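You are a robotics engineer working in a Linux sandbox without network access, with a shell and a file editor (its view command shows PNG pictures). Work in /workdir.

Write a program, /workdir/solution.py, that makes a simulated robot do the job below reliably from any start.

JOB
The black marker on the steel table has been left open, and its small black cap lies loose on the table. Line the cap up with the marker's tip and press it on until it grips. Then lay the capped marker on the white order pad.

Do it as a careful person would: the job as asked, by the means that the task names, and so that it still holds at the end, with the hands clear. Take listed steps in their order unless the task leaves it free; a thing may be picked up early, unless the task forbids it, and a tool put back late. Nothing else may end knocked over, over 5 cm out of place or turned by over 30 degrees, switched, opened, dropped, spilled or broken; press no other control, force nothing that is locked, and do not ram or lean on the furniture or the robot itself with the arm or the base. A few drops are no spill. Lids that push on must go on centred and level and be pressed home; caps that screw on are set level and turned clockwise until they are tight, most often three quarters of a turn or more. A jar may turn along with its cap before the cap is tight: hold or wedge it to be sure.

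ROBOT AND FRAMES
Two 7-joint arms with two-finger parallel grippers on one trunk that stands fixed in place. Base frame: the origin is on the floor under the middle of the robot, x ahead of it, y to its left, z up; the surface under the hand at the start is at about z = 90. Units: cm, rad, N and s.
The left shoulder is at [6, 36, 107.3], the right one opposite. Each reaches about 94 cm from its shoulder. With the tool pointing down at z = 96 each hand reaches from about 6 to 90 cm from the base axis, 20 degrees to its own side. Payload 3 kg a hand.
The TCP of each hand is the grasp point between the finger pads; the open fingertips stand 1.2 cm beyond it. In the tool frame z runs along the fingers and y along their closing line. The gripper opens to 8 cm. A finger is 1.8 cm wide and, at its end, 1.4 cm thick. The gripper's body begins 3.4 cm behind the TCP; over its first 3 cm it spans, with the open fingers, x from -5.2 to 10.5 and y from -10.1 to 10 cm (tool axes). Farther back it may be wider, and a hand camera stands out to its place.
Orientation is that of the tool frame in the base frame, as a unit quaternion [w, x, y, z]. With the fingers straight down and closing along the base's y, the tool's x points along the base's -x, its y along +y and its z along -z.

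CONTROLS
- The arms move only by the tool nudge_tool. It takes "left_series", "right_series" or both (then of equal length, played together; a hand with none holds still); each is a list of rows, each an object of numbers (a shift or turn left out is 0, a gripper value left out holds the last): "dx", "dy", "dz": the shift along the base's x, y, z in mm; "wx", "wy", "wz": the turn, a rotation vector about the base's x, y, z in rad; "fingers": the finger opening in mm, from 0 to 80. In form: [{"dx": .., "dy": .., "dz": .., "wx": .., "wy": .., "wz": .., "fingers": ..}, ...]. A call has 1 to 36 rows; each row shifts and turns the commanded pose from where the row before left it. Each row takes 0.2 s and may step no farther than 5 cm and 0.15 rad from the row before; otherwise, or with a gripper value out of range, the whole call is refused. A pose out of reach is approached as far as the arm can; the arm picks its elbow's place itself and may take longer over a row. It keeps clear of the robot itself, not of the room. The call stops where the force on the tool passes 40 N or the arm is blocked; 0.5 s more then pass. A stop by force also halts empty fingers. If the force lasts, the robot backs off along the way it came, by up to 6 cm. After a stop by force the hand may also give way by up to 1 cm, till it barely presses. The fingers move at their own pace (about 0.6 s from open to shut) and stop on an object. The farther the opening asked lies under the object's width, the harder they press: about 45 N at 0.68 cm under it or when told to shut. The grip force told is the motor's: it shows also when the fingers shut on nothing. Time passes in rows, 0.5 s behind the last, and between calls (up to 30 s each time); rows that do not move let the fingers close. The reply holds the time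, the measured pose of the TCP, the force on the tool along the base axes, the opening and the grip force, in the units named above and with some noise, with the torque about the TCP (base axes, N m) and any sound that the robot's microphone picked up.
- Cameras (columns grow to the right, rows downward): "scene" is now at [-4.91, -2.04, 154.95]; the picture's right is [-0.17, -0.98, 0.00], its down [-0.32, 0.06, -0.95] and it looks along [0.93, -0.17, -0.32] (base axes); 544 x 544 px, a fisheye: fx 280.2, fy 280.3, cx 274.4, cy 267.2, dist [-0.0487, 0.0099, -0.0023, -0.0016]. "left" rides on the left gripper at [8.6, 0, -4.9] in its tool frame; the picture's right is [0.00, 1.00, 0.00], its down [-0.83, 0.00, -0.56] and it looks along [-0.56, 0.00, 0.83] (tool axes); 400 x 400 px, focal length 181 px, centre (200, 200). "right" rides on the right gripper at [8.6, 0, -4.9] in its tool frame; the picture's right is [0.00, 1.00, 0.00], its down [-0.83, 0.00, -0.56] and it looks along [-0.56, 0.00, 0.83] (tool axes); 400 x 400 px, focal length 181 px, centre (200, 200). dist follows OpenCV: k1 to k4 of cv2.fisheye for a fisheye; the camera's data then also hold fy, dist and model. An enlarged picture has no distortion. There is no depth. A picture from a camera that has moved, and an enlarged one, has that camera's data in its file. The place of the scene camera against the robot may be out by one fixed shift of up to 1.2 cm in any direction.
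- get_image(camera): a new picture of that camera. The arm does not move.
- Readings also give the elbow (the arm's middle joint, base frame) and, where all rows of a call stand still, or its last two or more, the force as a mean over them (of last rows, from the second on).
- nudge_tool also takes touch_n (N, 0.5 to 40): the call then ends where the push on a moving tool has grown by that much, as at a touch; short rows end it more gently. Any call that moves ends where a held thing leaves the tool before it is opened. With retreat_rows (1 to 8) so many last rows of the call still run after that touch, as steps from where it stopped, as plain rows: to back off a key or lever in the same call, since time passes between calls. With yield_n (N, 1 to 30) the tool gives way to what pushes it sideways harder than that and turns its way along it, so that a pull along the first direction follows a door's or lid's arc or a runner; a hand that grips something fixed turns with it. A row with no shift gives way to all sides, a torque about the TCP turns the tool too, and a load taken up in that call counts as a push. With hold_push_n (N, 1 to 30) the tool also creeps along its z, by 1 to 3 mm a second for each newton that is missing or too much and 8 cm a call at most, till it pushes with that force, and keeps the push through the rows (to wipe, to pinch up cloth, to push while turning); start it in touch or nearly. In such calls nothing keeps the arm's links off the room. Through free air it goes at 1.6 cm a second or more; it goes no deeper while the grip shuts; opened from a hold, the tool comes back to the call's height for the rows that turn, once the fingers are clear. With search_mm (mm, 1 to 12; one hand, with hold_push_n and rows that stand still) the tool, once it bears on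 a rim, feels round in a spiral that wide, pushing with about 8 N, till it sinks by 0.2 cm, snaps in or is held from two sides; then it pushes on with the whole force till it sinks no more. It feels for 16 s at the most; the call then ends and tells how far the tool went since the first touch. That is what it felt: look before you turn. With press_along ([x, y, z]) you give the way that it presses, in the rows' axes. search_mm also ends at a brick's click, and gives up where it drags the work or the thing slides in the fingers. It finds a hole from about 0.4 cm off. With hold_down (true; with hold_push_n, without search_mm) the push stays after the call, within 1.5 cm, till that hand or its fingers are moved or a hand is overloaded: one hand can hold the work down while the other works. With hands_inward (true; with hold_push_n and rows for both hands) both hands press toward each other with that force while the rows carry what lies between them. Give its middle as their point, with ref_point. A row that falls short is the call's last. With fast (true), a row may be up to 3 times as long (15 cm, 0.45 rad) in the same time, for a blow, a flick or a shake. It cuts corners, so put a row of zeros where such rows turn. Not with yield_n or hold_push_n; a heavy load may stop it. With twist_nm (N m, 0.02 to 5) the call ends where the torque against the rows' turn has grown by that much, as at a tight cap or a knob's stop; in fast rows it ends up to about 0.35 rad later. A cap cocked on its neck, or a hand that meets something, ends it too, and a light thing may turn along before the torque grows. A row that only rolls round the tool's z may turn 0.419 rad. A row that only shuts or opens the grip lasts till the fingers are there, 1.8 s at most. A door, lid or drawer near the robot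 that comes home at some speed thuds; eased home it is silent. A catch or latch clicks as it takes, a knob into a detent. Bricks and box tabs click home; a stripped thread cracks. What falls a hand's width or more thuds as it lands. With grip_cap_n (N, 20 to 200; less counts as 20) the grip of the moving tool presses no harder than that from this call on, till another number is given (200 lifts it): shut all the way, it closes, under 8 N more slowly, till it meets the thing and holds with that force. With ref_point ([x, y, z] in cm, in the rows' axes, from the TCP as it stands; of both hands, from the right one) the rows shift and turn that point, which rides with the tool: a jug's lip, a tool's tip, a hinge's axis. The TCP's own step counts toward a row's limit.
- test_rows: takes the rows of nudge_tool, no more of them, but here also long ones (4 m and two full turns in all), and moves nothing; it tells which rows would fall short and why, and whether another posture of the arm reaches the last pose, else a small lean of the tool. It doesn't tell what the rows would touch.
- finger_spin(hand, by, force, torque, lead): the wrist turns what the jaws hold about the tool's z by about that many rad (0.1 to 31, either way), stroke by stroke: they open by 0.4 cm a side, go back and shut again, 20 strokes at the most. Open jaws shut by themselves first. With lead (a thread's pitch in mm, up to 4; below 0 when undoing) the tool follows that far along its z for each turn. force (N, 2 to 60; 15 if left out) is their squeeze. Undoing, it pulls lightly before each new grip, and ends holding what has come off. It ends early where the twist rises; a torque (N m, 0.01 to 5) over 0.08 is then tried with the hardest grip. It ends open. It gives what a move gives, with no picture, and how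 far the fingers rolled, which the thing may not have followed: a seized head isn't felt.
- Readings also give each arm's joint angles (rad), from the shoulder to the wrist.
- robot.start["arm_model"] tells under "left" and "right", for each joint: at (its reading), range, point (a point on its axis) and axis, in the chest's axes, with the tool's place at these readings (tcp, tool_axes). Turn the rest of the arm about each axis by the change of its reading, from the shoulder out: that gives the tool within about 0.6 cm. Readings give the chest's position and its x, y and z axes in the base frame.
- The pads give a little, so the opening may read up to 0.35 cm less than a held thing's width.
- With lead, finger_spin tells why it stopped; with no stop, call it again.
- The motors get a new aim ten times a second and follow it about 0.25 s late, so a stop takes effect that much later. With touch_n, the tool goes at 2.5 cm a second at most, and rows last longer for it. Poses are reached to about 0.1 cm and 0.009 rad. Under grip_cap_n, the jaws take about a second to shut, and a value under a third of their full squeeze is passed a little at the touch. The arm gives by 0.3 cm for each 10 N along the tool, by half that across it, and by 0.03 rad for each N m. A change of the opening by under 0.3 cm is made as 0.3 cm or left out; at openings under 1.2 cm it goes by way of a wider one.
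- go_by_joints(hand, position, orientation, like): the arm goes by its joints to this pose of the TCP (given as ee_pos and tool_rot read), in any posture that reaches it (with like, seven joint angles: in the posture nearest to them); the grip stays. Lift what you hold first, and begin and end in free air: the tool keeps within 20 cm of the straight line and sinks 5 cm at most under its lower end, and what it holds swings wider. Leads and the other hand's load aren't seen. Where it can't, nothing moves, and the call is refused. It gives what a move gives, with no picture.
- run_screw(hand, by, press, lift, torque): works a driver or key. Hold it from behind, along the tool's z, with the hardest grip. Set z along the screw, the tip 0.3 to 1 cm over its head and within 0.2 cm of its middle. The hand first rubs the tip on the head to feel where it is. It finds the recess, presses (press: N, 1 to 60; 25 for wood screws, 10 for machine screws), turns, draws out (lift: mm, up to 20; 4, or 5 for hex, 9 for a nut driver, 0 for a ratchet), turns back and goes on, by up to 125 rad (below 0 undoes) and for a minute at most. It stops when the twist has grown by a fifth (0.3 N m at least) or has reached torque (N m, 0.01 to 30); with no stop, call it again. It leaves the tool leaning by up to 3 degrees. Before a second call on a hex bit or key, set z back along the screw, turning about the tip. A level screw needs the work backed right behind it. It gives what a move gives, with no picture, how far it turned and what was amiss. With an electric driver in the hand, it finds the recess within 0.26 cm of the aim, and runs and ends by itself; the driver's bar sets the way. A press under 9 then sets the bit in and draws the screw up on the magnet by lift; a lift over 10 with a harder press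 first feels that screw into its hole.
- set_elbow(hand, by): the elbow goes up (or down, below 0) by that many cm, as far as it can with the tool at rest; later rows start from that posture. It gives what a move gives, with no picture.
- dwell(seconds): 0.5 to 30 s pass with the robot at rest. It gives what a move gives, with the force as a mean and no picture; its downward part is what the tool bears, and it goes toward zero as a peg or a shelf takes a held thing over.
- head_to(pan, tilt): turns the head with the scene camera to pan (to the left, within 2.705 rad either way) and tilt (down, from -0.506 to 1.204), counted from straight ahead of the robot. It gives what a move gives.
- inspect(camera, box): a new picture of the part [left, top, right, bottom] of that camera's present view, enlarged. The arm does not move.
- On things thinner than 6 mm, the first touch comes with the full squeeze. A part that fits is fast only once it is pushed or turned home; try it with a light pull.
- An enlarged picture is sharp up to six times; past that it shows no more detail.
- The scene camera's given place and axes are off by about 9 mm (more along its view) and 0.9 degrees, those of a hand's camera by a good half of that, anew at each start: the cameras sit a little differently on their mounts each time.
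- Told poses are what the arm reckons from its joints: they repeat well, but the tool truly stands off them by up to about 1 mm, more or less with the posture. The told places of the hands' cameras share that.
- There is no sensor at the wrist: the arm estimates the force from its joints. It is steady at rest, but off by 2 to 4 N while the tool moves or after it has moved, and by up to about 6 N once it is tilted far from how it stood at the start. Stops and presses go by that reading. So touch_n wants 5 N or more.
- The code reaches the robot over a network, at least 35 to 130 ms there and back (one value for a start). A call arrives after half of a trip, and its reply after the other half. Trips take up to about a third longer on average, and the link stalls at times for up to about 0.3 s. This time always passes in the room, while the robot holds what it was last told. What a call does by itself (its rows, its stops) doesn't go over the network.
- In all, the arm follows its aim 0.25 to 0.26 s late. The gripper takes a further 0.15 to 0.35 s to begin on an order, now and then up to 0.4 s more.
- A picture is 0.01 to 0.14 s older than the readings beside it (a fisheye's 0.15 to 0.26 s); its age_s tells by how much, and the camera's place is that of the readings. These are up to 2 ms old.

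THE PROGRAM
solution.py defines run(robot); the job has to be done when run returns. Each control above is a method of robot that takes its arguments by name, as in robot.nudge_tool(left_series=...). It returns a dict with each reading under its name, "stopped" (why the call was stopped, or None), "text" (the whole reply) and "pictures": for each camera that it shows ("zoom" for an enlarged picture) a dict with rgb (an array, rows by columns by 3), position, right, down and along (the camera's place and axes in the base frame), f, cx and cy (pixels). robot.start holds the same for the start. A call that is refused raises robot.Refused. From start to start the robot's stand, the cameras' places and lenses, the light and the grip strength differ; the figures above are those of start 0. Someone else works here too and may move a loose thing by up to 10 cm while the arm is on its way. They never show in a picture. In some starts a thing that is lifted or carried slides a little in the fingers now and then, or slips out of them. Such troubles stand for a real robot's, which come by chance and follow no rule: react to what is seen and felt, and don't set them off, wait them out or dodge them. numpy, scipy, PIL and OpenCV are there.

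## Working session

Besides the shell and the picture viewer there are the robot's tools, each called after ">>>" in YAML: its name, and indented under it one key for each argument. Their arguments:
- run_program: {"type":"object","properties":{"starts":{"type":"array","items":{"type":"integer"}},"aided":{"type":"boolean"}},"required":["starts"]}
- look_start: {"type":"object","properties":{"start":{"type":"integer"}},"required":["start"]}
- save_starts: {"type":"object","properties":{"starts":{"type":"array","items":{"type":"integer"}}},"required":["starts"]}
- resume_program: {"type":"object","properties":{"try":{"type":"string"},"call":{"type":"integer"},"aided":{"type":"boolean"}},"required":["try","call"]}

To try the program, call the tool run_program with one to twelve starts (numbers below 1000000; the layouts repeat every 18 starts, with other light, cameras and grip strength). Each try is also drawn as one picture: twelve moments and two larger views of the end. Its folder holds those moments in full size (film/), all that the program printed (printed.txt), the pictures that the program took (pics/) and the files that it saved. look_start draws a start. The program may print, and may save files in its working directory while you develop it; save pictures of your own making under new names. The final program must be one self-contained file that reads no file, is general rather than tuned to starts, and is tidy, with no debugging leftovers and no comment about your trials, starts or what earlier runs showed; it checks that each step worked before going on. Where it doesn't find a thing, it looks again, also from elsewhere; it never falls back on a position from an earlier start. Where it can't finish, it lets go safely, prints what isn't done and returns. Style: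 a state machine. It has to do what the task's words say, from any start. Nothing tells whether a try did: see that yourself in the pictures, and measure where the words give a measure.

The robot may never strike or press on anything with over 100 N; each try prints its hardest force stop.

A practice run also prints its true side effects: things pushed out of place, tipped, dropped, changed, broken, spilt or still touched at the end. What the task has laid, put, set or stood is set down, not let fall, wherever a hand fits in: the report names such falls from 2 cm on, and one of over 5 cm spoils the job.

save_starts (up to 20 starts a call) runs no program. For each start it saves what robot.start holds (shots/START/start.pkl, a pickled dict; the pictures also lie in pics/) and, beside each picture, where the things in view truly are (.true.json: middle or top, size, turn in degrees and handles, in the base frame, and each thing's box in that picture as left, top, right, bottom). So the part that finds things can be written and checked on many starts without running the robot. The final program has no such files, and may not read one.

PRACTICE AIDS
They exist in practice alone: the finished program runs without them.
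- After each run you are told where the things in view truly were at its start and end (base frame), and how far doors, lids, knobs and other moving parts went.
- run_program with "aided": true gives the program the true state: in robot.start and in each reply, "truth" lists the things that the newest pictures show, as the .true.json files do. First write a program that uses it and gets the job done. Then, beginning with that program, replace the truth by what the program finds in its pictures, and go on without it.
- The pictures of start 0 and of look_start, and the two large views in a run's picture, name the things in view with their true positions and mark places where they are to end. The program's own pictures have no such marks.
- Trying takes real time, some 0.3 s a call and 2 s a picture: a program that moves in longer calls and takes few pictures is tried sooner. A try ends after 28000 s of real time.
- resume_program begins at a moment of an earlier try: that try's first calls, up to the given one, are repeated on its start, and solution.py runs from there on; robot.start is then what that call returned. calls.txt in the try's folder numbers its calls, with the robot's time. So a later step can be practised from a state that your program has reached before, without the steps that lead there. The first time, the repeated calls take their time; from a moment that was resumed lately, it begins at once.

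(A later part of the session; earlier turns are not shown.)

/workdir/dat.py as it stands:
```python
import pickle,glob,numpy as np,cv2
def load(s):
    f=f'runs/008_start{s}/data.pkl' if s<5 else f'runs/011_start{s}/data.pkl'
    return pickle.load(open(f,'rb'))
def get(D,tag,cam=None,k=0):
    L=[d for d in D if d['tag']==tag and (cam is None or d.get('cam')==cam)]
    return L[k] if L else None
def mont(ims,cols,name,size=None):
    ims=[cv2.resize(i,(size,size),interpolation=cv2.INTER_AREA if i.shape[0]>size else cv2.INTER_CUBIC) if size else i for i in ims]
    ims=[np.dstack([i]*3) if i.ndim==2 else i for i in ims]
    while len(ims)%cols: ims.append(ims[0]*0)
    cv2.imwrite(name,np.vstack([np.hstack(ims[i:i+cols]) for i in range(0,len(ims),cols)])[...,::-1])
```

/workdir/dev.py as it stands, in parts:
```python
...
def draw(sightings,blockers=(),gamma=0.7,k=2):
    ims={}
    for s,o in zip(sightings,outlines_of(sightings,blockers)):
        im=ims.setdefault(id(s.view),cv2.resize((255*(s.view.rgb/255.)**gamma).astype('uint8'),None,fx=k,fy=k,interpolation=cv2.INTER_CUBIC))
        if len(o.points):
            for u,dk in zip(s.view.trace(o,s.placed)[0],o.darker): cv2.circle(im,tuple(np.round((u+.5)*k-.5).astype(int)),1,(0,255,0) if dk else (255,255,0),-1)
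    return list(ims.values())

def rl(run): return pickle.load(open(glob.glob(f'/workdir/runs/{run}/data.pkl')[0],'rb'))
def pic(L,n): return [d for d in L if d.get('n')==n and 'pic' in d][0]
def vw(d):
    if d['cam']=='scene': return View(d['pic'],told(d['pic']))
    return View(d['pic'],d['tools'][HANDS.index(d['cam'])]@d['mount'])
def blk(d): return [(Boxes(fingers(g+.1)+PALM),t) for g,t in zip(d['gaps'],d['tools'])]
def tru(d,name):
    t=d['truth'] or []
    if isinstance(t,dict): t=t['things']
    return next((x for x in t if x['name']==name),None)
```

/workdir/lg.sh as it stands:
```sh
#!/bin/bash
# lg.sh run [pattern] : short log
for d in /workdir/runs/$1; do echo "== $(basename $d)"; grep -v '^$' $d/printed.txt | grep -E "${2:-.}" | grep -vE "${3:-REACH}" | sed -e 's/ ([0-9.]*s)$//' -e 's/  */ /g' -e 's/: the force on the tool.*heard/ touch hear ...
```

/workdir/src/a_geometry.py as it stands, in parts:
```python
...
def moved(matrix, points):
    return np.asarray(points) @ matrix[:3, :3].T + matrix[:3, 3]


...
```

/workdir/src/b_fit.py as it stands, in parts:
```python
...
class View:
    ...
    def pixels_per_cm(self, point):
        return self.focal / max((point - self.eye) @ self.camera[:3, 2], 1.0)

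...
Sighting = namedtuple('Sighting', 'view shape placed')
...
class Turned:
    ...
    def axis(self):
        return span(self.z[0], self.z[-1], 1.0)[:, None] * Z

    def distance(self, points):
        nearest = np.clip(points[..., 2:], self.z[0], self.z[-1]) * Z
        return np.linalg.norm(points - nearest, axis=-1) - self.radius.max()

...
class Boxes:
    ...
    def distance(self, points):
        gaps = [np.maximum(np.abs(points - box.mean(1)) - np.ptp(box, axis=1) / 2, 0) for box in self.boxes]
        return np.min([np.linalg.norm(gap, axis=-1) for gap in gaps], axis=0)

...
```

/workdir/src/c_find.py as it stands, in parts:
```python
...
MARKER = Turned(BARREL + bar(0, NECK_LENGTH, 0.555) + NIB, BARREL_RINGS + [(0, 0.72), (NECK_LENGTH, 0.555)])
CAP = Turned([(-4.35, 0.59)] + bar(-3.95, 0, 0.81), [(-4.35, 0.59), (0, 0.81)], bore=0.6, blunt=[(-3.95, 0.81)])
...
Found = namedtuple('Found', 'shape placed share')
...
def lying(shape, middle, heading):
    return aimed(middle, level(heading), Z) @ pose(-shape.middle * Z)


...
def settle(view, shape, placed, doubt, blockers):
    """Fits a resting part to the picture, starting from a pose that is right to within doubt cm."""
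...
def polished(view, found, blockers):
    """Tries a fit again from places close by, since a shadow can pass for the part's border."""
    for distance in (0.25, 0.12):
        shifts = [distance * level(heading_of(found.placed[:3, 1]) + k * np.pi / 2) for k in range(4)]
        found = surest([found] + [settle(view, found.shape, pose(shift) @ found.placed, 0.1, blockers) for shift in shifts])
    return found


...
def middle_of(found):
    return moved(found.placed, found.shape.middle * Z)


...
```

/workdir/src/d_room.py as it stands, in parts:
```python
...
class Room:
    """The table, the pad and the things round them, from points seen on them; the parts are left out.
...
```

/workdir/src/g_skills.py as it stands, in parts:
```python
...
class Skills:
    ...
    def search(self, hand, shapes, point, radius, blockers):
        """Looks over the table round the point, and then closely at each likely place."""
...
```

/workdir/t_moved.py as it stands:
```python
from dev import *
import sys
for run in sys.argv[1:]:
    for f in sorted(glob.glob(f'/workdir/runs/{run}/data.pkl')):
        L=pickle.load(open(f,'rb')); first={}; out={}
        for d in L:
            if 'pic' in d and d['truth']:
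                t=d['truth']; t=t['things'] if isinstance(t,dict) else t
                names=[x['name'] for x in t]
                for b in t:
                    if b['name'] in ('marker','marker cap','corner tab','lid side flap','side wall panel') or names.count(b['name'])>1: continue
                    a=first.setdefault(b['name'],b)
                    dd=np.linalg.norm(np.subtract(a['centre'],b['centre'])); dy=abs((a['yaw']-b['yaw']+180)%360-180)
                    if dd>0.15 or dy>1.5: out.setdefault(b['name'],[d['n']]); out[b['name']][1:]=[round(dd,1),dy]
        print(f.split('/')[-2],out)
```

```bash
cd /workdir && W=190 ./lg.sh '020_start101' '^[A-Z]|push_cap 0.95|measure|pick_up|oriented|look_cl|==>|let_go' 'zzz' | head -70;  W=190 ./lg.sh '020_start105' '^[A-Z]|push_cap 0.95|measure|pick_up|oriented|look_cl|==>|let_go' 'zzz' | head -60
```

```text
== 020_start101
 [5 #8] prepare ==> SURVEY
 [32 #34] survey ==> TAKE_CAP
 [47 #41] look_closely CAP [62.23 -5.91 92.21] stand sh 0.94 TRUE ker[69.3, -9.5, 90.7]-78.0/90 cap[62.1, -6.0, 92.1]-90.0/0
 [52 #46] look_closely CAP [62.28 -5.94 92.19] stand sh 0.97 TRUE ker[74.6, -12.5, 90.8]121.0/90 cap[62.1, -6.0, 92.1]-90.0/0
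 [55 #48] pick_up left gap 1.75 F 26.4 grip [0.05 0. 3.22] [0.01 0. 1. ]
 [55 #48] take_cap ==> TAKE_MARKER
 [65 #61] look_closely MARKER [ 68.19 -10.27 91.12] 7 sh 0.02 TRUE ker[74.6, -12.5, 90.8]121.0/90 cap[61.8, 15.5, 96.9]-67.0/0
TAKE_MARKER: the part for the right hand is not to be seen
 [87 #96] recover ==> TAKE_MARKER
TAKE_MARKER: the part for the right hand is not to be seen
 [114 #121] recover ==> TAKE_MARKER
TAKE_MARKER: the part for the right hand is not to be seen
 [165 #164] let_go left CAP [61.98 12.02 92.87] stand sh 1.00
 [168 #166] start_over ==> PREPARE
 [176 #172] prepare ==> SURVEY
 [202 #200] survey ==> TAKE_CAP
 [213 #205] look_closely CAP [61.99 12.01 92.84] stand sh 0.95 TRUE ker[74.6, -12.5, 90.8]121.0/90 cap[61.9, 11.9, 92.8]-90.0/0
 [218 #210] look_closely CAP [62.04 12.02 92.85] stand sh 0.98 TRUE ker[74.6, -12.5, 90.8]121.0/90 cap[61.9, 11.9, 92.8]-90.0/0
 [222 #212] pick_up left gap 1.75 F 25.7 grip [0.01 0. 3.43] [0.01 0. 1. ]
 [222 #212] take_cap ==> TAKE_MARKER
 [226 #218] look_closely MARKER [ 74.65 -12.54 90.94] 31 sh 0.86 TRUE ker[74.6, -12.5, 90.8]121.0/90 cap[61.9, 11.9, 96.8]-90.0/0
 [233 #224] look_closely MARKER [ 74.69 -12.49 90.87] 31 sh 0.86 TRUE ker[74.6, -12.5, 90.8]121.0/90 cap[61.9, 11.9, 96.8]-90.0/0
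 [237 #226] pick_up right gap 1.37 F 26.3 grip [-4.49 0. 0.6 ] [-1. 0. 0.01]
 [237 #226] take_marker ==> LINE_UP
 [247 #242] measure_holds sh [0.88 0.78 0.83 0.7 0.91 0.75] mouth [ 0.2 -0.02 4.5 ] ang [0. 1.2] cap [ 0.03 -0.02 3.37] [ 0. -0.01 1. ] mk [-4.35 0. 0.49] [-1. 0. 0.01]
 [258 #243] line_up ==> PRESS
 [262 #248] measure_holds sh [0.89 0.84 0.72 0.74 0.94 0.65] mouth [-0. -0.04 2.16] ang [0.4 0. ] cap [ 0. -0.01 3.4 ] [ 0. -0. 1.] mk [-4.26 -0. 0.46] [-1. 0. 0.01]
 [270 #250] push_cap 0.95 F -1.5 rel [-0.04 -0.01 1.25]
 [280 #256] press ==> RELEASE
 [284 #258] release ==> LAY_DOWN
 [308 #283] let_go right CAPPED [64.2 11.14 91.73] -14 sh 1.00
 [308 #283] lay_down ==> CHECK
 [312 #290] oriented CAPPED [64.67 11.45 91.65] -14 sh 0.78 TRUE ker[64.0, 11.6, 91.5]76.0/90 cap[69.4, 10.1, 91.5]77.0/90
The capped marker lies on the order pad.
 [325 #297] check ==> END
== 020_start105
 [5 #8] prepare ==> SURVEY
 [26 #28] survey ==> TAKE_CAP
 [42 #35] look_closely CAP [62.17 -6.04 92.09] stand sh 0.95 TRUE ker[69.3, -9.5, 90.7]-78.0/90 cap[62.1, -6.0, 92.1]-90.0/0
 [46 #40] look_closely CAP [62.19 -6.02 92.1 ] stand sh 0.96 TRUE ker[76.2, -8.9, 90.8]-78.0/90 cap[62.1, -6.0, 92.1]-90.0/0
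 [50 #42] pick_up left gap 1.71 F 36.5 grip [-0.02 0. 3.39] [-0. 0. 1.]
 [50 #42] take_cap ==> TAKE_MARKER
 [62 #57] look_closely MARKER [75.16 -9.13 88.99] -168 sh 0.58 TRUE ker[76.2, -8.9, 90.8]-78.0/90 cap[62.1, 15.4, 96.8]-106.0/0
 [65 #64] oriented MARKER [76.17 -8.91 91.24] 12 sh 0.77 TRUE ker[76.2, -8.9, 90.8]-78.0/90 cap[62.1, 15.4, 96.8]-106.0/0
 [75 #70] look_closely MARKER [75.92 -9. 91.13] 12 sh 0.84 TRUE ker[76.2, -8.9, 90.8]-78.0/90 cap[62.1, 15.4, 96.8]-106.0/0
 [86 #82] call ['right_series'] stopped=stopped in row 5 (right hand): the held thing left the tool; the commanded pose is now the measured one heard=None
TAKE_MARKER: the part has slipped out of the right hand
 [88 #83] recover ==> TAKE_MARKER
 [93 #91] oriented MARKER [76.05 -8.63 90.94] 12 sh 0.86 TRUE ker[75.8, -8.6, 90.8]-78.0/90 cap[62.1, 15.4, 96.8]-106.0/0
 [102 #101] look_closely MARKER [75.73 -8.67 91.03] 12 sh 0.89 TRUE ker[75.8, -8.6, 90.8]-78.0/90 cap[62.1, 15.4, 96.8]-106.0/0
 [111 #111] pick_up right gap 1.36 F 37.0 grip [-8.52 0. 0.47] [-1. 0. 0.02]
 [130 #138] let_go right MARKER [62.18 -9.03 91.09] 96 sh 1.00
 [130 #138] take_marker ==> TAKE_MARKER
 [133 #143] look_closely MARKER [62.18 -8.91 91. ] 96 sh 0.93 TRUE ker[62.2, -8.9, 90.7]6.0/90 cap[62.1, 15.4, 96.8]-106.0/0
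 [138 #148] look_closely MARKER [62.19 -8.84 90.86] 96 sh 0.76 TRUE ker[62.2, -8.9, 90.7]6.0/90 cap[62.1, 15.4, 96.8]-106.0/0
 [142 #150] pick_up right gap 1.36 F 36.3 grip [-4.52 0. 0.48] [-1. 0. 0.02]
 [142 #150] take_marker ==> LINE_UP
 [150 #162] measure_holds sh [0.84 0.77 0.85 0.75 0.93 0.69] mouth [0.24 0.29 4.47] ang [-1. 1.1] cap [ 0. -0. 3.38] [-0.02 -0. 1. ] mk [-4.3 -0.01 0.45] [-1. 0. 0.01]
 [162 #163] line_up ==> PRESS
 [165 #167] measure_holds sh [0.87 0.79 0.66 0.88 0.89 0.61] mouth [0.02 0.14 2.27] ang [ 1.5 -0.1] cap [ 0.04 -0.01 3.35] [-0. -0. 1.] mk [-4.19 -0.01 0.56] [-1. 0. 0.02]
 [175 #170] push_cap 0.95 F 0.8 rel [0.02 0.02 1.14]
 [185 #175] press ==> RELEASE
 [189 #177] release ==> LAY_DOWN
 [215 #200] let_go right CAPPED [64.29 11.17 92.09] -14 sh 1.00
 [215 #200] lay_down ==> CHECK
 [221 #208] oriented CAPPED [64.61 10.84 91.82] -14 sh 0.81 TRUE ker[63.9, 11.0, 91.5]-104.0/90 cap[69.3, 9.5, 91.5]77.0/90
The capped marker lies on the order pad.
 [235 #216] check ==> END
```

```bash
cd /workdir && sed -i "s/if b\['name'\] in (/if 'yaw' not in b or b['name'] in (/" t_moved.py && python t_moved.py '020_*' '019_*' '018_*' '017_*' | cut -c1-200; W=210 ./lg.sh '020_start101' 'find_parts|travel' 'zzz' | sed -n 8,44p
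```

```text
020_start100 {'order pad': [135, np.float64(0.3), 1.0], 'bottle cap': [135, np.float64(3.7), 34.0], 'frosted bottle': [135, np.float64(3.7), 34.0]}
020_start101 {}
020_start102 {'fried-chicken box': [28, np.float64(24.9), 23.0], 'bottle cap': [131, np.float64(3.2), 28.0], 'frosted bottle': [131, np.float64(3.2), 28.0], 'crumpled wrapper': [131, np.float64(1.5), 
020_start103 {}
020_start104 {}
020_start105 {}
020_start106 {}
020_start107 {}
020_start108 {}
020_start109 {'bottle cap': [128, np.float64(2.1), 12.0], 'frosted bottle': [128, np.float64(2.1), 12.0], 'crumpled wrapper': [128, np.float64(0.6), 3.0]}
020_start110 {}
020_start111 {}
019_start10 {}
019_start13 {}
019_start15 {'fried-chicken box': [51, np.float64(24.9), 23.0], 'order pad': [421, np.float64(0.2), 0.0]}
019_start16 {'fried-chicken box': [54, np.float64(24.9), 23.0]}
019_start8 {}
019_start9 {'fried-chicken box': [94, np.float64(24.9), 23.0]}
018_start3 {'fried-chicken box': [53, np.float64(24.9), 23.0]}
017_start14 {}
017_start3 {'fried-chicken box': [54, np.float64(24.9), 23.0]}
 [5 #16] find_parts MARKER [53.25 1.17 90.83] -90 sh 0.31 | MARKER [60.11 1.87 90.9 ] -156 sh 0.06 | MARKER [57.23 2.76 91.08] 12 sh 0.05
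 [5 #17] find_parts MARKER [91.68 43.6 91.1 ] 53 sh 0.21 | MARKER [96.52 39.92 90.69] -164 sh 0.06
 [5 #18] find_parts CAP [62.23 -6. 92.13] stand sh 0.95 | CAP [ 53.05 -17.51 87.16] -90 sh 0.85 | CAP [ 63.74 -23.28 91.62] stand sh 0.78
 [5 #19] find_parts CAP [62.25 -5.94 91.8 ] stand sh 0.79 | CAP [63.28 -4.95 90.09] 44 sh 0.30
 [42 #36] travel right [ 46. -33. 120.] r[0. 0. 0.]
 [47 #40] travel left [59.76 -5.93 98.8 ] r[0. 0. 0.]
 [48 #44] travel left [59.74 -5.91 98.8 ] r[0. 0. 0.]
 [60 #56] travel left [61.93 15.53 98. ] r[ 0. 0. 23.]
 [65 #60] travel right [ 66.01 -10.23 96.9 ] r[ 0. 0. 12.]
 [68 #64] travel right [ 65.53 -9.47 114. ] r[0. 0. 0.]
 [68 #65] find_parts MARKER [ 63.67 -18.99 90.57] -153 sh 0.55 | MARKER [ 74.78 -12.48 90.82] 31 sh 0.47 | MARKER [ 72.59 -12.71 92.9 ] -148 sh 0.45
 [68 #66] find_parts MARKER [ 63.88 -19.41 89.51] -154 sh 0.51 | MARKER [ 67.96 -16.67 90.75] 29 sh 0.45 | MARKER [ 63.71 -23.91 90.38] -37 sh 0.13
 [68 #67] find_parts MARKER [ 74.8 -12.51 90.82] 30 sh 0.59 | MARKER [ 91.08 -22.03 91.1 ] -107 sh 0.11 | MARKER [77.24 -4.02 91.02] -164 sh 0.00
 [68 #68] find_parts MARKER [ 74.82 -12.51 90.78] 31 sh 0.56 | MARKER [86.37 -5.45 90.41] -72 sh 0.10 | MARKER [85.47 -6.29 90.8 ] 107 sh 0.07
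 [76 #71] travel right [ 59.53 -17.47 119. ] r[0. 0. 0.]
 [76 #72] find_parts MARKER [ 69.65 -14.63 94.07] -149 sh 0.64 | MARKER [ 69.22 -15.77 90.74] 27 sh 0.53 | MARKER [69.9 6.37 89.96] -157 sh 0.40
 [76 #73] find_parts MARKER [ 70.88 -14.33 92.6 ] -149 sh 0.64 | MARKER [ 69.56 -15.74 90.17] 28 sh 0.45 | MARKER [ 75.93 -17.39 91.08] 173 sh 0.12
 [76 #74] find_parts MARKER [ 71.5 -14.1 92.15] -149 sh 0.56 | MARKER [ 69.41 -15.76 90.43] 27 sh 0.43 | MARKER [ 64.86 -24.2 91.14] 137 sh 0.19
 [76 #75] find_parts MARKER [70.07 6.08 90.7 ] 24 sh 0.28 | MARKER [77.05 14.94 90.55] -57 sh 0.10 | MARKER [76.8 19.01 90.83] 128 sh 0.10
 [84 #85] travel left [ 61.93 23.53 103. ] r[ 0. 0. 23.]
 [87 #92] travel right [ 65.53 -1.47 125. ] r[0. 0. 0.]
 [87 #93] find_parts MARKER [ 74.55 -12.17 91.35] 31 sh 0.74 | MARKER [ 86.16 -34.61 89.66] 118 sh 0.64 | MARKER [ 88.21 -26.85 92.03] 31 sh 0.48
 [87 #94] find_parts MARKER [ 74.71 -12.19 90.34] 31 sh 0.42 | MARKER [ 72.95 -12.33 91.81] -153 sh 0.37 | MARKER [ 70.37 -17.54 90.31] -9 sh 0.35
 [87 #95] find_parts MARKER [ 86.09 -34.64 90.03] -64 sh 0.38 | MARKER [ 88.39 -29.26 89.75] -148 sh 0.36 | MARKER [ 88.14 -26.89 92.04] 33 sh 0.31
 [87 #96] find_parts MARKER [ 86.35 -35.47 90.59] 119 sh 0.49 | MARKER [ 88.26 -26.98 91.88] 32 sh 0.28 | MARKER [ 88.24 -29.24 89.88] -149 sh 0.26
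 [97 #99] travel right [ 65.53 -9.47 114. ] r[0. 0. 0.]
 [97 #100] find_parts MARKER [ 65.06 -18.24 90.81] -150 sh 0.54 | MARKER [ 92.92 -26.65 90.57] -161 sh 0.54 | MARKER [ 74.79 -12.49 90.83] 31 sh 0.50
 [97 #101] find_parts MARKER [ 74.82 -12.51 90.83] 31 sh 0.56 | MARKER [ 63.19 -19.09 91.02] -154 sh 0.53 | MARKER [ 72.12 -12.51 93.96] -148 sh 0.47
 [97 #102] find_parts MARKER [ 86.64 -28.36 91.74] 34 sh 0.22 | MARKER [ 98.09 -27.41 89.78] 136 sh 0.17 | MARKER [ 96.48 -27.74 91.86] -38 sh 0.17
 [97 #103] find_parts MARKER [ 74.82 -12.51 90.8 ] 31 sh 0.59 | MARKER [ 79.95 -18.05 90.81] -180 sh 0.07 | MARKER [ 78.93 -16.75 91.34] 6 sh 0.06
 [104 #106] travel right [ 59.53 -17.47 119. ] r[0. 0. 0.]
 [104 #107] find_parts MARKER [ 72.83 -12.97 93.24] 31 sh 0.72 | MARKER [ 68.16 -16.51 90.3 ] 27 sh 0.60 | MARKER [52.92 -0.53 92.12] -90 sh 0.32
 [104 #108] find_parts MARKER [ 70.92 -14.34 92.5 ] -149 sh 0.59 | MARKER [ 69.37 -15.78 90.47] 28 sh 0.42 | MARKER [ 86.35 -12.77 90.97] -1 sh 0.07
 [104 #109] find_parts MARKER [ 70.82 -14.36 92.66] -149 sh 0.60 | MARKER [ 69.38 -15.78 90.46] 28 sh 0.42 | MARKER [ 75.9 -17.43 90.97] -9 sh 0.12
 [104 #110] find_parts MARKER [52.88 -1.01 93.08] 90 sh 0.31 | MARKER [58.52 5.06 90.36] -9 sh 0.05 | MARKER [55.67 4.13 90.98] 160 sh 0.05
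 [114 #117] travel right [ 65.53 -1.47 125. ] r[0. 0. 0.]
 [114 #118] find_parts MARKER [ 74.57 -12.16 91.44] 31 sh 0.84 | MARKER [ 87.13 -27.81 91.83] -152 sh 0.57 | MARKER [ 86.32 -34.76 89.48] 117 sh 0.55
```

```bash
cd /workdir && cat src/c_find.py
```

```text
def bar(z_from, z_to, radius):
    return [(z_from, radius), (z_to, radius)]


# The marker's origin is the shoulder on which the cap seats; the cap's origin is the middle of its mouth.
BARREL = [(-10.08, 0.57)] + bar(-9.78, -8.1, 0.72) + bar(-8.1, -1.57, 0.748) + bar(-1.57, 0, 0.72)
BARREL_RINGS = [BARREL[0], (-8.1, 0.748), (-1.57, 0.748)]
NECK_LENGTH, TIP_LENGTH = 1.8, 3.28
NIB = [(NECK_LENGTH, 0.32), (2.6, 0.18), (3.12, 0.155), (TIP_LENGTH, 0.06)]
MARKER = Turned(BARREL + bar(0, NECK_LENGTH, 0.555) + NIB, BARREL_RINGS + [(0, 0.72), (NECK_LENGTH, 0.555)])
CAP = Turned([(-4.35, 0.59)] + bar(-3.95, 0, 0.81), [(-4.35, 0.59), (0, 0.81)], bore=0.6, blunt=[(-3.95, 0.81)])
CAPPED = Turned(BARREL + bar(0, 3.95, 0.81) + [(4.35, 0.59)], BARREL_RINGS + [(0, 0.81), (4.35, 0.59)])

TABLE = 90.0
PAD_SIZE, PAD_HEIGHT = np.array([19.7, 12.2]), 0.75
PAD_CORNERS = [(*(signs * PAD_SIZE / 2), 0) for signs in ((1, 1), (-1, 1), (-1, -1), (1, -1))]
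PAD_SIDES = [Lines([(start, end, unit(np.add(start, end)), -1)], 0.3)
             for start, end in zip(PAD_CORNERS, PAD_CORNERS[1:] + PAD_CORNERS[:1])]


def finger_edges(opening):
    """The borders of the two dark finger pads in the tool frame."""
    lines = []
    for side in (1, -1):
        def at(x, y, z):
            return x, side * (opening / 2 + y), z
        lines += [(at(0.717, 0.945, -0.6), at(0.717, 0.945, 0.5), side * Y, 1),
                  (at(0.717, 0.2, 0.92), at(0.717, 0.75, 0.92), Z, 1),
                  (at(0.7, 0.83, -0.597), at(-0.7, 0.775, -0.681), side * Y, 1),
                  (at(-0.85, 0.2, -0.681), at(-0.85, 0.65, -0.681), -Z, 1),
                  (at(0.717, 0.2, -0.597), at(0.717, 0.7, -0.597), Z, 0)]
    return Lines(lines, 0.08)


# ---------------------------------------------------------------------------------------------
# Finding things
# ---------------------------------------------------------------------------------------------
Found = namedtuple('Found', 'shape placed share')
Found.__doc__ = """A thing, its pose, and the share of its outline that the picture bears out."""


def surest(results):
    return max(results, key=lambda found: found.share, default=Found(None, None, 0.0))


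def best_shift(sightings, shifts, slack, blockers=()):
    """The shift under which the sightings' outlines have the most support, and that support."""
    support = sum(sighting.view.support(outline, sighting.placed, shifts, slack)
                  for sighting, outline in zip(sightings, outlines_of(sightings, blockers)))
    return support.max(), shifts[support.argmax()]


def leading(guesses, count):
    """The guesses with the highest scores; the score stands first in each."""
    return sorted(guesses, key=lambda guess: -guess[0])[:count]


def camera_error(views, openings, tool):
    """How the fingers must be moved to lie where the pictures show them, and how well they then fit."""
    camera = views[0].camera
    sightings = [Sighting(view, finger_edges(opening), tool) for view, opening in zip(views, openings)]
    across = span(-1.4, 1.4, 0.07)
    sight = aimed((0, 0, 0), tool[:3, 3] - camera[:3, 3], camera[:3, 0])
    guesses = [best_shift(sightings, moved(sight, grid(across, across, [depth])), 0.06)
               for depth in span(-1.7, 1.7, 0.12)]
    results = []
    for _, shift in leading(guesses, 3):
        def error(numbers):
            return camera @ motion(numbers) @ inverse(camera) @ pose(shift)
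        numbers, shares = fit(lambda n: [s._replace(placed=error(n) @ tool) for s in sightings],
                              [0.4] * 3 + [0.004] * 3, (0.15, 0.08, 0.05, 0.04))
        results.append((shares.mean(), error(numbers)))
    return leading(results, 1)[0]


def lying(shape, middle, heading):
    return aimed(middle, level(heading), Z) @ pose(-shape.middle * Z)


def standing(shape, middle):
    return aimed(middle, -Z, X) @ pose(-shape.middle * Z)


def stands(placed):
    return abs(placed[2, 2]) > 0.9


def likeness(sighting, blockers):
    """How much the picture looks like the part: edges all along its outline, dark grey within, lighter round it."""
    view, shape, placed = sighting
    eye = moved(inverse(placed), view.eye)
    outline = outlines_of([sighting], blockers)[0]
    z, radius = outline.points[:, 2], np.hypot(*outline.points.T[:2])
    border = (outline.darker != 0) & ~np.isclose(radius, shape.bore)
    if border.sum() < 12:
        return 0.0
    pixels, normals = view.trace(outline, placed)
    edges, _, weights = view.edges_near(outline, placed, 0.12)
    scale = view.pixels_per_cm(placed[:3, 3])
    on_edge = (np.linalg.norm(edges - pixels, axis=1) < max(1.2, 0.045 * scale)) * np.minimum(1, weights / 0.35)
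    at_end = np.isclose(z, shape.z[0]) | np.isclose(z, shape.z[-1])
    stretch = np.where(at_end, -1 - (z > shape.middle), 2 * ((z - shape.z[0]) // 2.25) + (np.cross(outline.points, eye)[:, 2] > 0))
    stretches = [on_edge[border & (stretch == k)] for k in np.unique(stretch)]
    worst = sorted(part.mean() for part in stretches if len(part) >= 4)[:3]

    def colours(depths):
        outward = scale * (outline.darker[:, None] * normals)[:, None] * depths[..., None]
        return np.log(sampled(view.rgb, (pixels[:, None] + outward)[border]) + 8)

    inside = colours(-radius[:, None] * [0.25, 0.5, 0.8])
    shade = np.median(inside)
    lighter_round = (colours(span(0.75, 1.35, 0.2)).mean(2) > shade + 0.1).mean() / 0.9
    grey = 1.35 - np.ptp(inside, axis=2).mean()
    even = 1.2 - np.abs(np.median(inside.mean(2), axis=1) - shade).mean()
    in_view = len(z) / len(shape.outline(eye).points) / 0.7
    return (0.8 * on_edge.mean() + 0.2 * np.mean(worst or [0])) * np.clip([lighter_round, grey, even, in_view], 0, 1).prod()


def settle(view, shape, placed, doubt, blockers):
    """Fits a resting part to the picture, starting from a pose that is right to within doubt cm."""
    pixel = 1 / view.pixels_per_cm(placed[:3, 3])

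    def at(numbers):
        tilt = motion([0, 0, 0, numbers[3], numbers[4], 0])
        return pose(numbers[:3]) @ placed @ pose(shape.middle * Z) @ tilt @ pose(-shape.middle * Z)

    tilts = [0.01, 0.01] if stands(placed) else [0.2, 0.1 / shape.length]
    numbers, _ = fit(lambda n: [Sighting(view, shape, at(n))], [1, 1, 0.5] + tilts,
                     (doubt + 2 * pixel, 0.6 * doubt + pixel, 0.3 * doubt + pixel, 0.04), blockers)
    return Found(shape, at(numbers), likeness(Sighting(view, shape, at(numbers)), blockers))


def find_near(view, shape, poses, radius, blockers):
    """The best fit of a resting part within radius of any of the given poses."""
    def shifted(placed, shifts, slack):
        support, shift = best_shift([Sighting(view, shape, placed)], shifts, slack, blockers)
        return support, pose(shift) @ placed

    slack = max(0.1, radius / 12)
    around = grid(span(-radius, radius, slack), span(-radius, radius, slack), [0])
    results = []
    for _, placed in leading([shifted(placed, around, slack) for placed in poses], 2):
        results.append(settle(view, shape, placed, 0.3, blockers))
        placed = results[-1].placed
        if not stands(placed) and results[-1].share > 0.15:
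            lengthwise = span(-3, 3, 0.04)[:, None] * placed[:3, 2]
            results.append(settle(view, shape, shifted(placed, lengthwise, 0.04)[1], 0.3, blockers))
    return surest(results)


def polished(view, found, blockers):
    """Tries a fit again from places close by, since a shadow can pass for the part's border."""
    for distance in (0.25, 0.12):
        shifts = [distance * level(heading_of(found.placed[:3, 1]) + k * np.pi / 2) for k in range(4)]
        found = surest([found] + [settle(view, found.shape, pose(shift) @ found.placed, 0.1, blockers) for shift in shifts])
    return found


def reversed_pose(part):
    return part.placed @ aimed(2 * part.shape.middle * Z, -Z, X)


def end_shade(view, cap):
    """How light the end of a lying cap that faces the camera is, against its wall."""
    end = CAP.z[-1] if moved(inverse(cap.placed), view.eye)[2] > CAP.middle else CAP.z[0]
    disc = grid(span(-0.3, 0.3, 0.1), span(-0.3, 0.3, 0.1), [end])
    wall = grid([0.8], span(-0.4, 0.4, 0.1), span(-3.3, -1, 0.2))
    shades = [np.median(sampled(view.grey, view.project(moved(cap.placed, points)))) for points in (disc, wall)]
    return shades[0] / max(shades[1], 1.0)


class Plan:
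    """A grid of cells on the table, seen from above."""

    def __init__(self, middle, radius, step):
        self.step = step
        self.xs, self.ys = (np.arange(value - radius, value + radius, step) for value in middle[:2])
        self.shape = len(self.xs), len(self.ys)

    def points(self, height):
        return grid(self.xs, self.ys, [height]).reshape(*self.shape, 3)

    def picture(self, view, height):
        """The view laid flat on the plane at this height, and where it shows that plane."""
        pixels = view.project(self.points(height))
        sigma = 0.35 * self.step * view.pixels_per_cm(view.eye + view.camera[:3, 2] * (view.eye[2] - height))
        return sampled(blurred(view.rgb, max(sigma, 0.3)), pixels), view.shows(pixels)

    def strip_mean(self, image, heading, length, width):
        reach = int(np.hypot(length, width) / 2 / self.step) + 1
        offsets = grid(*[np.arange(-reach, reach + 1) * self.step] * 2, [0]) @ turn(heading * Z)[:3, :2]
        kernel = np.clip((np.array([length, width]) / 2 - np.abs(offsets)) / self.step + 0.5, 0, 1).prod(1)
        return cv2.filter2D(image, -1, (kernel / kernel.sum()).reshape(2 * reach + 1, -1))

    def beside(self, image, offset):
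        return ndimage.shift(image, -np.round(offset[:2] / self.step), order=0, mode='nearest')

    def peaks(self, score, apart, count):
        """The cells of the highest local maxima."""
        is_peak = (score == ndimage.maximum_filter(score, int(2 * apart / self.step) + 1)) & (score > 0)
        return [tuple(cell) for cell in sorted(np.argwhere(is_peak), key=lambda c: -score[tuple(c)])[:count]]


def dark_bars(view, plan, height, length, count):
    """Middles and headings of the most distinct dark bars of about this length at this height."""
    rgb, shown = plan.picture(view, height)
    light = np.log(rgb.max(2) + 10)
    headings = np.arange(24) * np.pi / 24
    scores = np.zeros((len(headings), *plan.shape), np.float32)
    for heading, score in zip(headings, scores):
        along, across = level(heading), level(heading + np.pi / 2)
        piece = plan.strip_mean(light, heading, length / 4, 0.9)
        inside = np.where(shown, piece, np.inf)
        contrast = np.minimum(plan.beside(piece, 1.7 * across), plan.beside(piece, -1.7 * across)) - inside
        pieces = [plan.beside(contrast, t * length * along) for t in (-0.27, 0, 0.27)]
        ends = [plan.beside(piece, side * (0.5 * length + 2.0) * along) - inside for side in (1, -1)]
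        least = np.maximum(np.min(pieces + (ends if length < 6 else []), axis=0), 0)
        score[:] = least / (least + 0.15)
    best_headings = headings[ndimage.gaussian_filter1d(scores, 1, axis=0, mode='wrap').argmax(0)]
    return [(plan.points(height)[cell], best_headings[cell])
            for cell in plan.peaks(blurred(scores.max(0), 1), length / 6 + 1, count)]


def middle_of(found):
    return moved(found.placed, found.shape.middle * Z)


def lies_alike(one, other, distance):
    """Whether two fits put the part at the same place."""
    ends = [moved(found.placed, found.shape.axis()[[0, -1]]) for found in (one, other)]
    reversed_too = [ends[1][::-1]] if one.shape is CAPPED else []
    return any(np.linalg.norm((ends[0] - end)[:, :2], axis=1).max() < distance for end in [ends[1]] + reversed_too)


def part_guesses(view, plan, shapes):
    """Places in the plan where the view shows something like one of the shapes, each with its likely poses."""
    length, count = shapes[0].length, min(12, round(len(plan.xs) * plan.step / shapes[0].length) + 1)
    guesses = [(shape, [lying(shape, middle, heading + flip + offset / length) for offset in (-0.9, 0, 0.9)])
               for middle, heading in dark_bars(view, plan, TABLE + 0.9, length, count)
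               for shape in shapes for flip in (0, np.pi)]
    if CAP in shapes:
        guesses += [(CAP, [standing(CAP, middle)]) for middle, _ in dark_bars(view, plan, TABLE + 2.3, 2.6, count)]
    return guesses


def find_parts(view, plan, shapes, blockers):
    """Fits of the shapes resting at different places in the plan, apart from the blockers; the best first."""
    fits = [find_near(view, shape, poses, 1 + shape.length / 12, blockers)
            for shape, poses in part_guesses(view, plan, shapes)]
    results, taken = [], list(blockers)
    for found in sorted(fits, key=lambda found: -found.share):
        if all(shape.distance(moved(inverse(placed), middle_of(found))) > 0.4 for shape, placed in taken):
            results.append(polished(view, found, blockers) if found.share > 0.25 and len(results) < 2 else found)
            taken.append((found.shape, found.placed))
    return sorted(results, key=lambda found: -found.share)


def find_pad(view, plan, blockers):
    """The best fit of the order pad, a light rectangle, anywhere in the plan."""
    rgb, shown = plan.picture(view, TABLE + PAD_HEIGHT)
    light = np.log(rgb.min(2) + 10)
    shown = ndimage.binary_erosion(shown, iterations=3)
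    light = light[tuple(ndimage.distance_transform_edt(~shown, return_distances=False, return_indices=True))]
    headings = span(-np.pi / 2, np.pi / 2, 0.08)
    scores = np.zeros((len(headings), *plan.shape))
    for heading, score in zip(headings, scores):
        for quarter, (reach, length) in enumerate([PAD_SIZE, PAD_SIZE[::-1]] * 2):
            outward = level(heading + quarter * np.pi / 2)
            strip = np.where(shown, plan.strip_mean(light, heading_of(outward), 1.0, length - 2), np.nan)
            step = plan.beside(strip, (reach / 2 - 0.7) * outward) - plan.beside(strip, (reach / 2 + 0.7) * outward)
            score += np.nan_to_num(np.maximum(step, -0.03) / (np.abs(step) + 0.15))
    results = []
    for cell in plan.peaks(scores.max(0), 3.0, 8):
        start = pose(plan.points(TABLE + PAD_HEIGHT)[cell]) @ turn(headings[scores[:, cell[0], cell[1]].argmax()] * Z)

        def at(numbers):
            return start @ motion([*numbers[:3], 0, 0, numbers[3]])

        numbers, shares = fit(lambda n: [Sighting(view, side, at(n)) for side in PAD_SIDES],
                              [1, 1, 0.3, 0.1], (1.2, 0.8, 0.5, 0.4, 0.3), blockers)
        results.append(Found(None, at(numbers), shares.mean()))
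    return surest(results)
```

```bash
cd /workdir && python - <<'EOF'
from dev import *
L=rl('020_start101')
ims=[]
for n in (65,67,72,73,93,94):
    d=pic(L,n); v=vw(d); t=tru(d,'marker')
    P=lying(MARKER,np.array(t['centre']),np.radians(31))
    f=settle(v,MARKER,P,0.3,blk(d)); f=polished(v,f,blk(d))
    print(n,middle_of(f),round(f.share,2),v.size,round(v.pixels_per_cm(P[:3,3]),1))
    im=draw([Sighting(v,MARKER,f.placed)],blk(d),k=1)[0] if 0 else (255*(v.rgb/255.)**.8).astype('uint8')
    ims.append(cv2.resize(im,(520,520),interpolation=cv2.INTER_CUBIC))
cv2.imwrite('/tmp/a.png',np.vstack([np.hstack(ims[:3]),np.hstack(ims[3:])])[...,::-1])
EOF
```

```text
65 [ 74.78 -12.48  90.82] 0.47 [400 400] 10.5
67 [ 74.84 -12.51  90.76] 0.58 [400 400] 16.7
72 [ 74.18 -12.54  91.79] 0.79 [400 400] 7.3
73 [ 74.53 -12.56  91.16] 0.67 [400 400] 14.5
93 [ 74.55 -12.17  91.34] 0.75 [400 400] 5.6
94 [ 74.89 -12.53  90.49] 0.59 [400 400] 16.6
```

View /tmp/a.png

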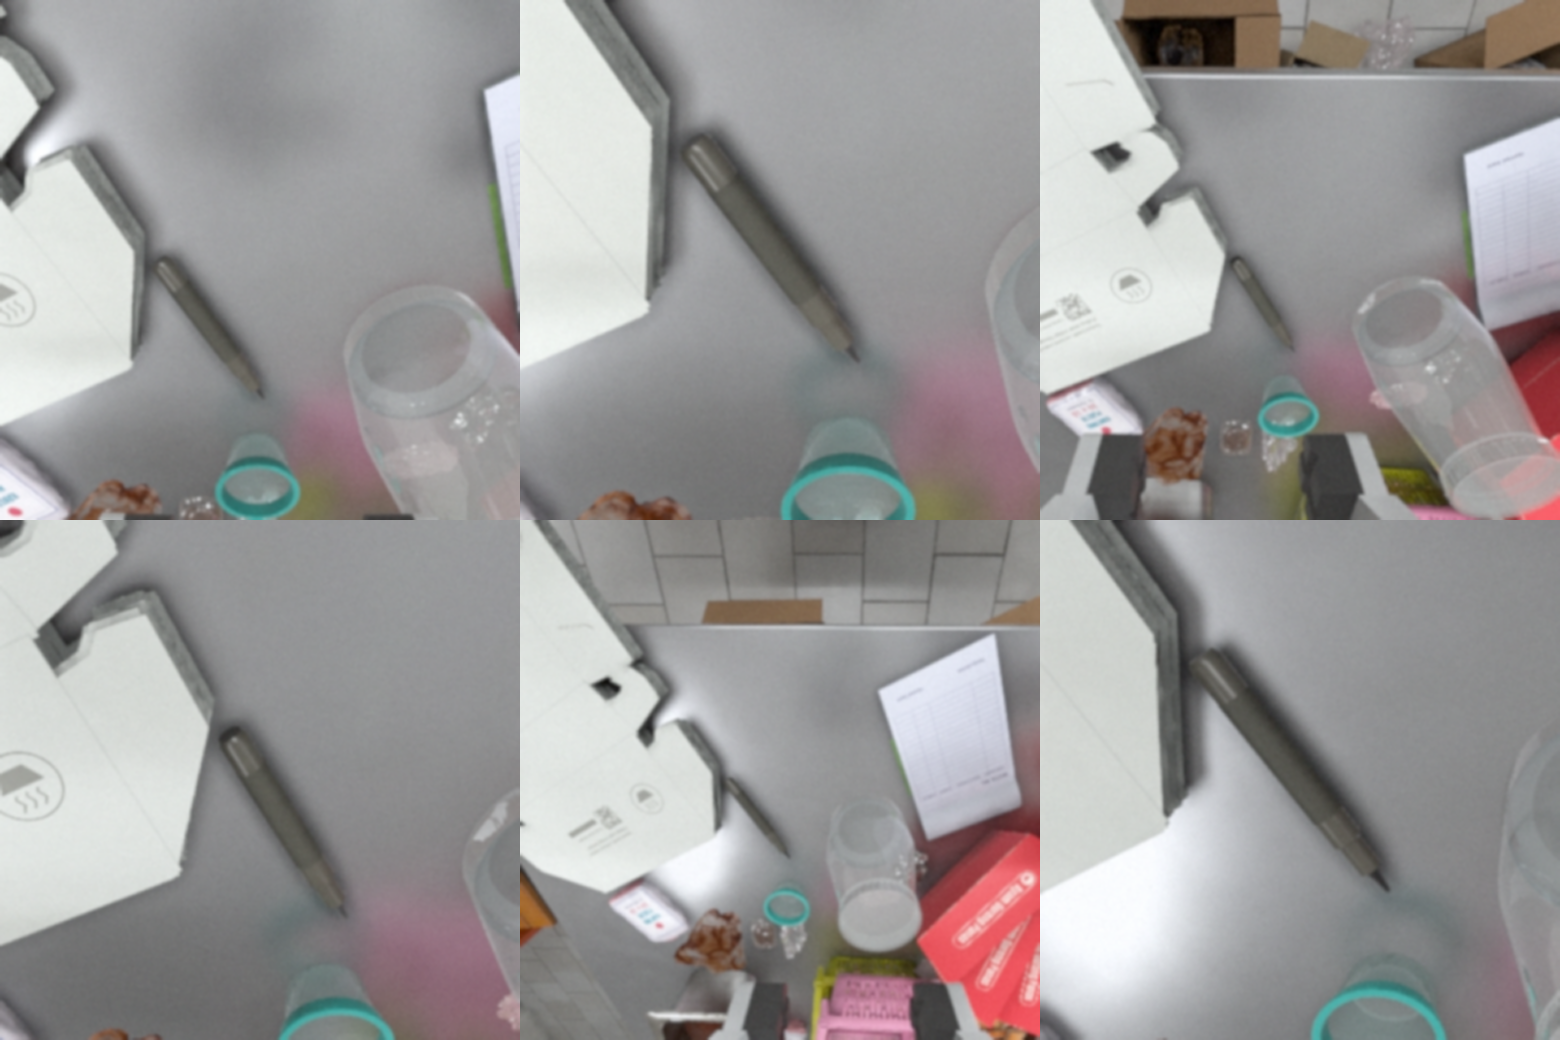

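```bash
cd /workdir && cat > t_loc.py <<'EOF'
from dev import *
import re,sys
# candidates printed in logs vs room map
rows=[]
for f in sorted(glob.glob('/workdir/runs/0[12]*/data.pkl')):
    run=f.split('/')[-2]
    try: L=pickle.load(open(f,'rb'))
    except Exception: continue
    rs=[d for d in L if 'room' in d]
    if not rs or 'parts' not in rs[0]: continue
    r=rs[0]
    room=Room(r['room'].astype(float),r['pad'],[Found(s,p,1) for s,p in zip((MARKER,CAP),r['parts'])])
    seen=set()
    for d in L:
        if 'pic' in d and d.get('truth'):
            t=tru(d,'marker')
            if t and t['centre'][2]<91.2 and tuple(t['centre']) not in seen:
                seen.add(tuple(t['centre']))
                P=lying(MARKER,np.array(t['centre']),np.radians(t['yaw']+90))
                dd=room.distance(moved(P,MARKER.axis()))
                if len(seen)>1: print(run,'TRUE',t['centre'],t['yaw'],'min %.1f q25 %.1f med %.1f'%(dd.min(),np.percentile(dd,25),np.median(dd)))
    for line in open(f.replace('data.pkl','printed.txt')):
        m=re.search(r'#(\d+)\] find_parts (.*)',line)
        if not m: continue
        n=int(m[1]); ds=[d for d in L if d.get('n')==n and 'pic' in d]
        if not ds: continue
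        t=tru(ds[0],'marker')
        for c in re.finditer(r'MARKER \[([^\]]*)\] (-?\d+) sh ([\d.]+)',m[2]):
            p=np.array(c[1].split(),float); sh=float(c[3])
            if t and sh>0.42 and np.linalg.norm((p-t['centre'])[:2])>1.5:
                dd=room.distance(moved(lying(MARKER,p,np.radians(int(c[2]))),MARKER.axis())*[1,1,0]+[0,0,90.75])
                rows.append((run,n,p,c[2],sh,dd.min(),np.percentile(dd,25),np.median(dd),np.linalg.norm((p-t['centre'])[:2])))
print(len(rows))
for r in sorted(rows,key=lambda r:-r[6])[:45]: print(*r[:5],'min %.1f q25 %.1f med %.1f off %.1f'%r[5:])
EOF
python t_loc.py
```

```text
015_start2 TRUE [60.1, -10.7, 90.8] -78.0 min 6.7 q25 7.3 med 8.1
018_start3 TRUE [63.0, -13.5, 90.8] -78.0 min 1.7 q25 2.2 med 4.3
019_start15 TRUE [62.5, -8.3, 90.8] -78.0 min 1.0 q25 4.1 med 7.4
019_start15 TRUE [62.6, -8.7, 90.8] -78.0 min 1.2 q25 4.2 med 7.4
019_start15 TRUE [62.7, -9.5, 90.8] 102.0 min 1.8 q25 4.5 med 7.6
020_start101 TRUE [74.6, -12.5, 90.8] 121.0 min -0.6 q25 1.5 med 3.0
020_start105 TRUE [76.2, -8.9, 90.8] -78.0 min 0.0 q25 1.1 med 3.6
020_start105 TRUE [75.8, -8.6, 90.8] -78.0 min 0.7 q25 1.5 med 3.3
020_start105 TRUE [62.2, -8.9, 90.7] 6.0 min 2.1 q25 2.5 med 3.3
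020_start106 TRUE [61.9, -9.0, 90.8] -78.0 min 0.6 q25 3.4 med 6.6
020_start109 TRUE [69.0, -10.2, 90.8] -78.0 min 5.4 q25 6.4 med 6.6
020_start109 TRUE [68.1, -10.2, 90.8] -78.0 min 5.9 q25 6.6 med 7.0
185
019_start9 142 [52.82  7.17 90.64] 89 0.47 min 13.6 q25 15.2 med 17.3 off 10.9
015_start3 173 [107.22  17.04  91.93] 178 0.68 min 5.8 q25 8.8 med 9.3 off 49.3
015_start3 176 [107.01  16.82  89.33] 178 0.44 min 5.5 q25 8.5 med 9.2 off 49.0
015_start3 240 [123.68  21.23  91.03] -175 0.54 min 8.0 q25 8.1 med 8.1 off 65.1
015_start3 173 [109.27  28.84  90.71] 6 0.68 min 6.1 q25 8.0 med 8.0 off 59.0
015_start3 239 [108.44  28.63  91.  ] 5 0.69 min 5.3 q25 8.0 med 8.0 off 58.2
019_start10 131 [64.92 12.17 93.63] 0 0.51 min 5.3 q25 7.2 med 8.5 off 3.3
015_start3 176 [105.29  17.07  90.85] -4 0.59 min 4.4 q25 7.0 med 9.2 off 47.9
015_start3 239 [106.85  28.5   89.78] -173 0.65 min 3.7 q25 7.0 med 8.0 off 57.1
020_start109 10 [ 72.25 -10.11  93.26] -168 0.7 min 4.7 q25 5.7 med 5.9 off 2.1
015_start3 177 [103.75  17.11  90.33] 177 0.54 min 3.2 q25 5.7 med 8.7 off 46.8
020_start107 11 [ 67.96 -10.28  93.65] -166 0.51 min 4.2 q25 5.5 med 5.8 off 1.6
015_start3 310 [111.31   3.12  90.74] 86 0.69 min 4.0 q25 5.1 med 5.5 off 45.6
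015_start3 238 [111.68   3.07  90.43] 85 0.58 min 3.9 q25 5.1 med 5.5 off 45.9
020_start100 10 [ 72.31 -10.14  93.28] -168 0.66 min 4.4 q25 4.7 med 5.1 off 2.1
015_start3 176 [104.34  28.37  91.71] 7 0.61 min 1.2 q25 4.5 med 7.8 off 55.4
015_start3 310 [112.11  -0.75  89.81] -96 0.54 min 0.5 q25 3.5 med 5.0 off 45.0
015_start2 186 [68.28 10.85 90.97] 165 0.46 min 1.9 q25 3.2 med 6.1 off 3.8
015_start3 238 [102.52  -0.72  89.06] 85 0.46 min -0.1 q25 3.1 med 3.7 off 36.0
020_start101 14 [67.85 -7.16 94.34] 11 0.79 min 2.1 q25 3.1 med 5.5 off 2.8
017_start14 14 [67.73 -6.95 94.49] 11 0.75 min 1.4 q25 3.0 med 5.5 off 3.0
015_start3 241 [102.59  28.08  90.35] -172 0.53 min -0.8 q25 2.8 med 6.1 off 54.0
015_start3 172 [69.94  8.95 90.28] 114 0.6 min 0.9 q25 2.7 med 3.2 off 23.5
015_start2 14 [69.75 12.51 90.02] -66 0.62 min -0.5 q25 2.6 med 3.1 off 22.0
015_start3 243 [104.03   8.72  90.81] 160 0.47 min 0.6 q25 2.4 med 5.5 off 41.8
020_start101 175 [ 77.55 -53.48  93.01] -41 0.74 min 0.8 q25 2.4 med 5.4 off 41.1
015_start2 10 [ 53.47 -17.29  90.29] 93 0.52 min -1.0 q25 2.3 med 5.1 off 17.6
015_start3 307 [101.31  -0.48  90.38] 84 0.64 min -0.4 q25 2.2 med 2.5 off 34.9
015_start3 238 [101.27  -0.62  90.29] -94 0.46 min -0.3 q25 2.1 med 2.4 off 34.9
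015_start3 310 [101.22  -0.64  90.35] -94 0.48 min -0.4 q25 2.0 med 2.4 off 34.8
015_start3 241 [103.03   9.12  89.72] 161 0.67 min -0.3 q25 1.6 med 4.5 off 41.2
015_start3 367 [ 76.11 -53.76  90.3 ] 95 0.5 min -0.4 q25 1.6 med 4.0 off 39.8
015_start3 175 [102.98   9.1   91.36] 161 0.51 min -0.4 q25 1.5 med 4.5 off 41.1
015_start3 292 [ 76.11 -53.65  90.42] 96 0.5 min -0.5 q25 1.5 med 3.9 off 39.7
015_start3 219 [ 75.91 -53.48  90.64] 95 0.49 min -0.6 q25 1.5 med 3.8 off 39.5
015_start3 153 [ 75.88 -53.39  90.68] 96 0.48 min -0.7 q25 1.5 med 3.8 off 39.4
015_start3 177 [102.8    9.19  90.62] 161 0.62 min -0.6 q25 1.5 med 4.3 off 41.0
020_start106 63 [64.26 -8.59 88.63] 11 0.57 min 0.7 q25 1.4 med 4.3 off 2.4
020_start101 101 [ 72.12 -12.51  93.96] -148 0.47 min 0.4 q25 1.2 med 3.2 off 2.5
015_start2 14 [70.51 16.04 88.66] 114 0.57 min 0.6 q25 1.2 med 1.7 off 25.6
015_start2 13 [ 53.51 -18.76  90.49] -89 0.46 min -1.4 q25 1.0 med 3.8 off 18.3
020_start101 65 [ 72.59 -12.71  92.9 ] -148 0.45 min 0.0 q25 1.0 med 3.2 off 2.0
020_start101 132 [ 72.95 -12.9   93.26] 31 0.81 min -0.4 q25 0.9 med 3.1 off 1.7
020_start101 125 [ 92.39 -26.34  91.02] -162 0.51 min -1.6 q25 0.9 med 1.1 off 22.5
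015_start3 234 [ 86.57 -33.34  91.99] 33 0.76 min -1.0 q25 0.9 med 1.5 off 25.6
```

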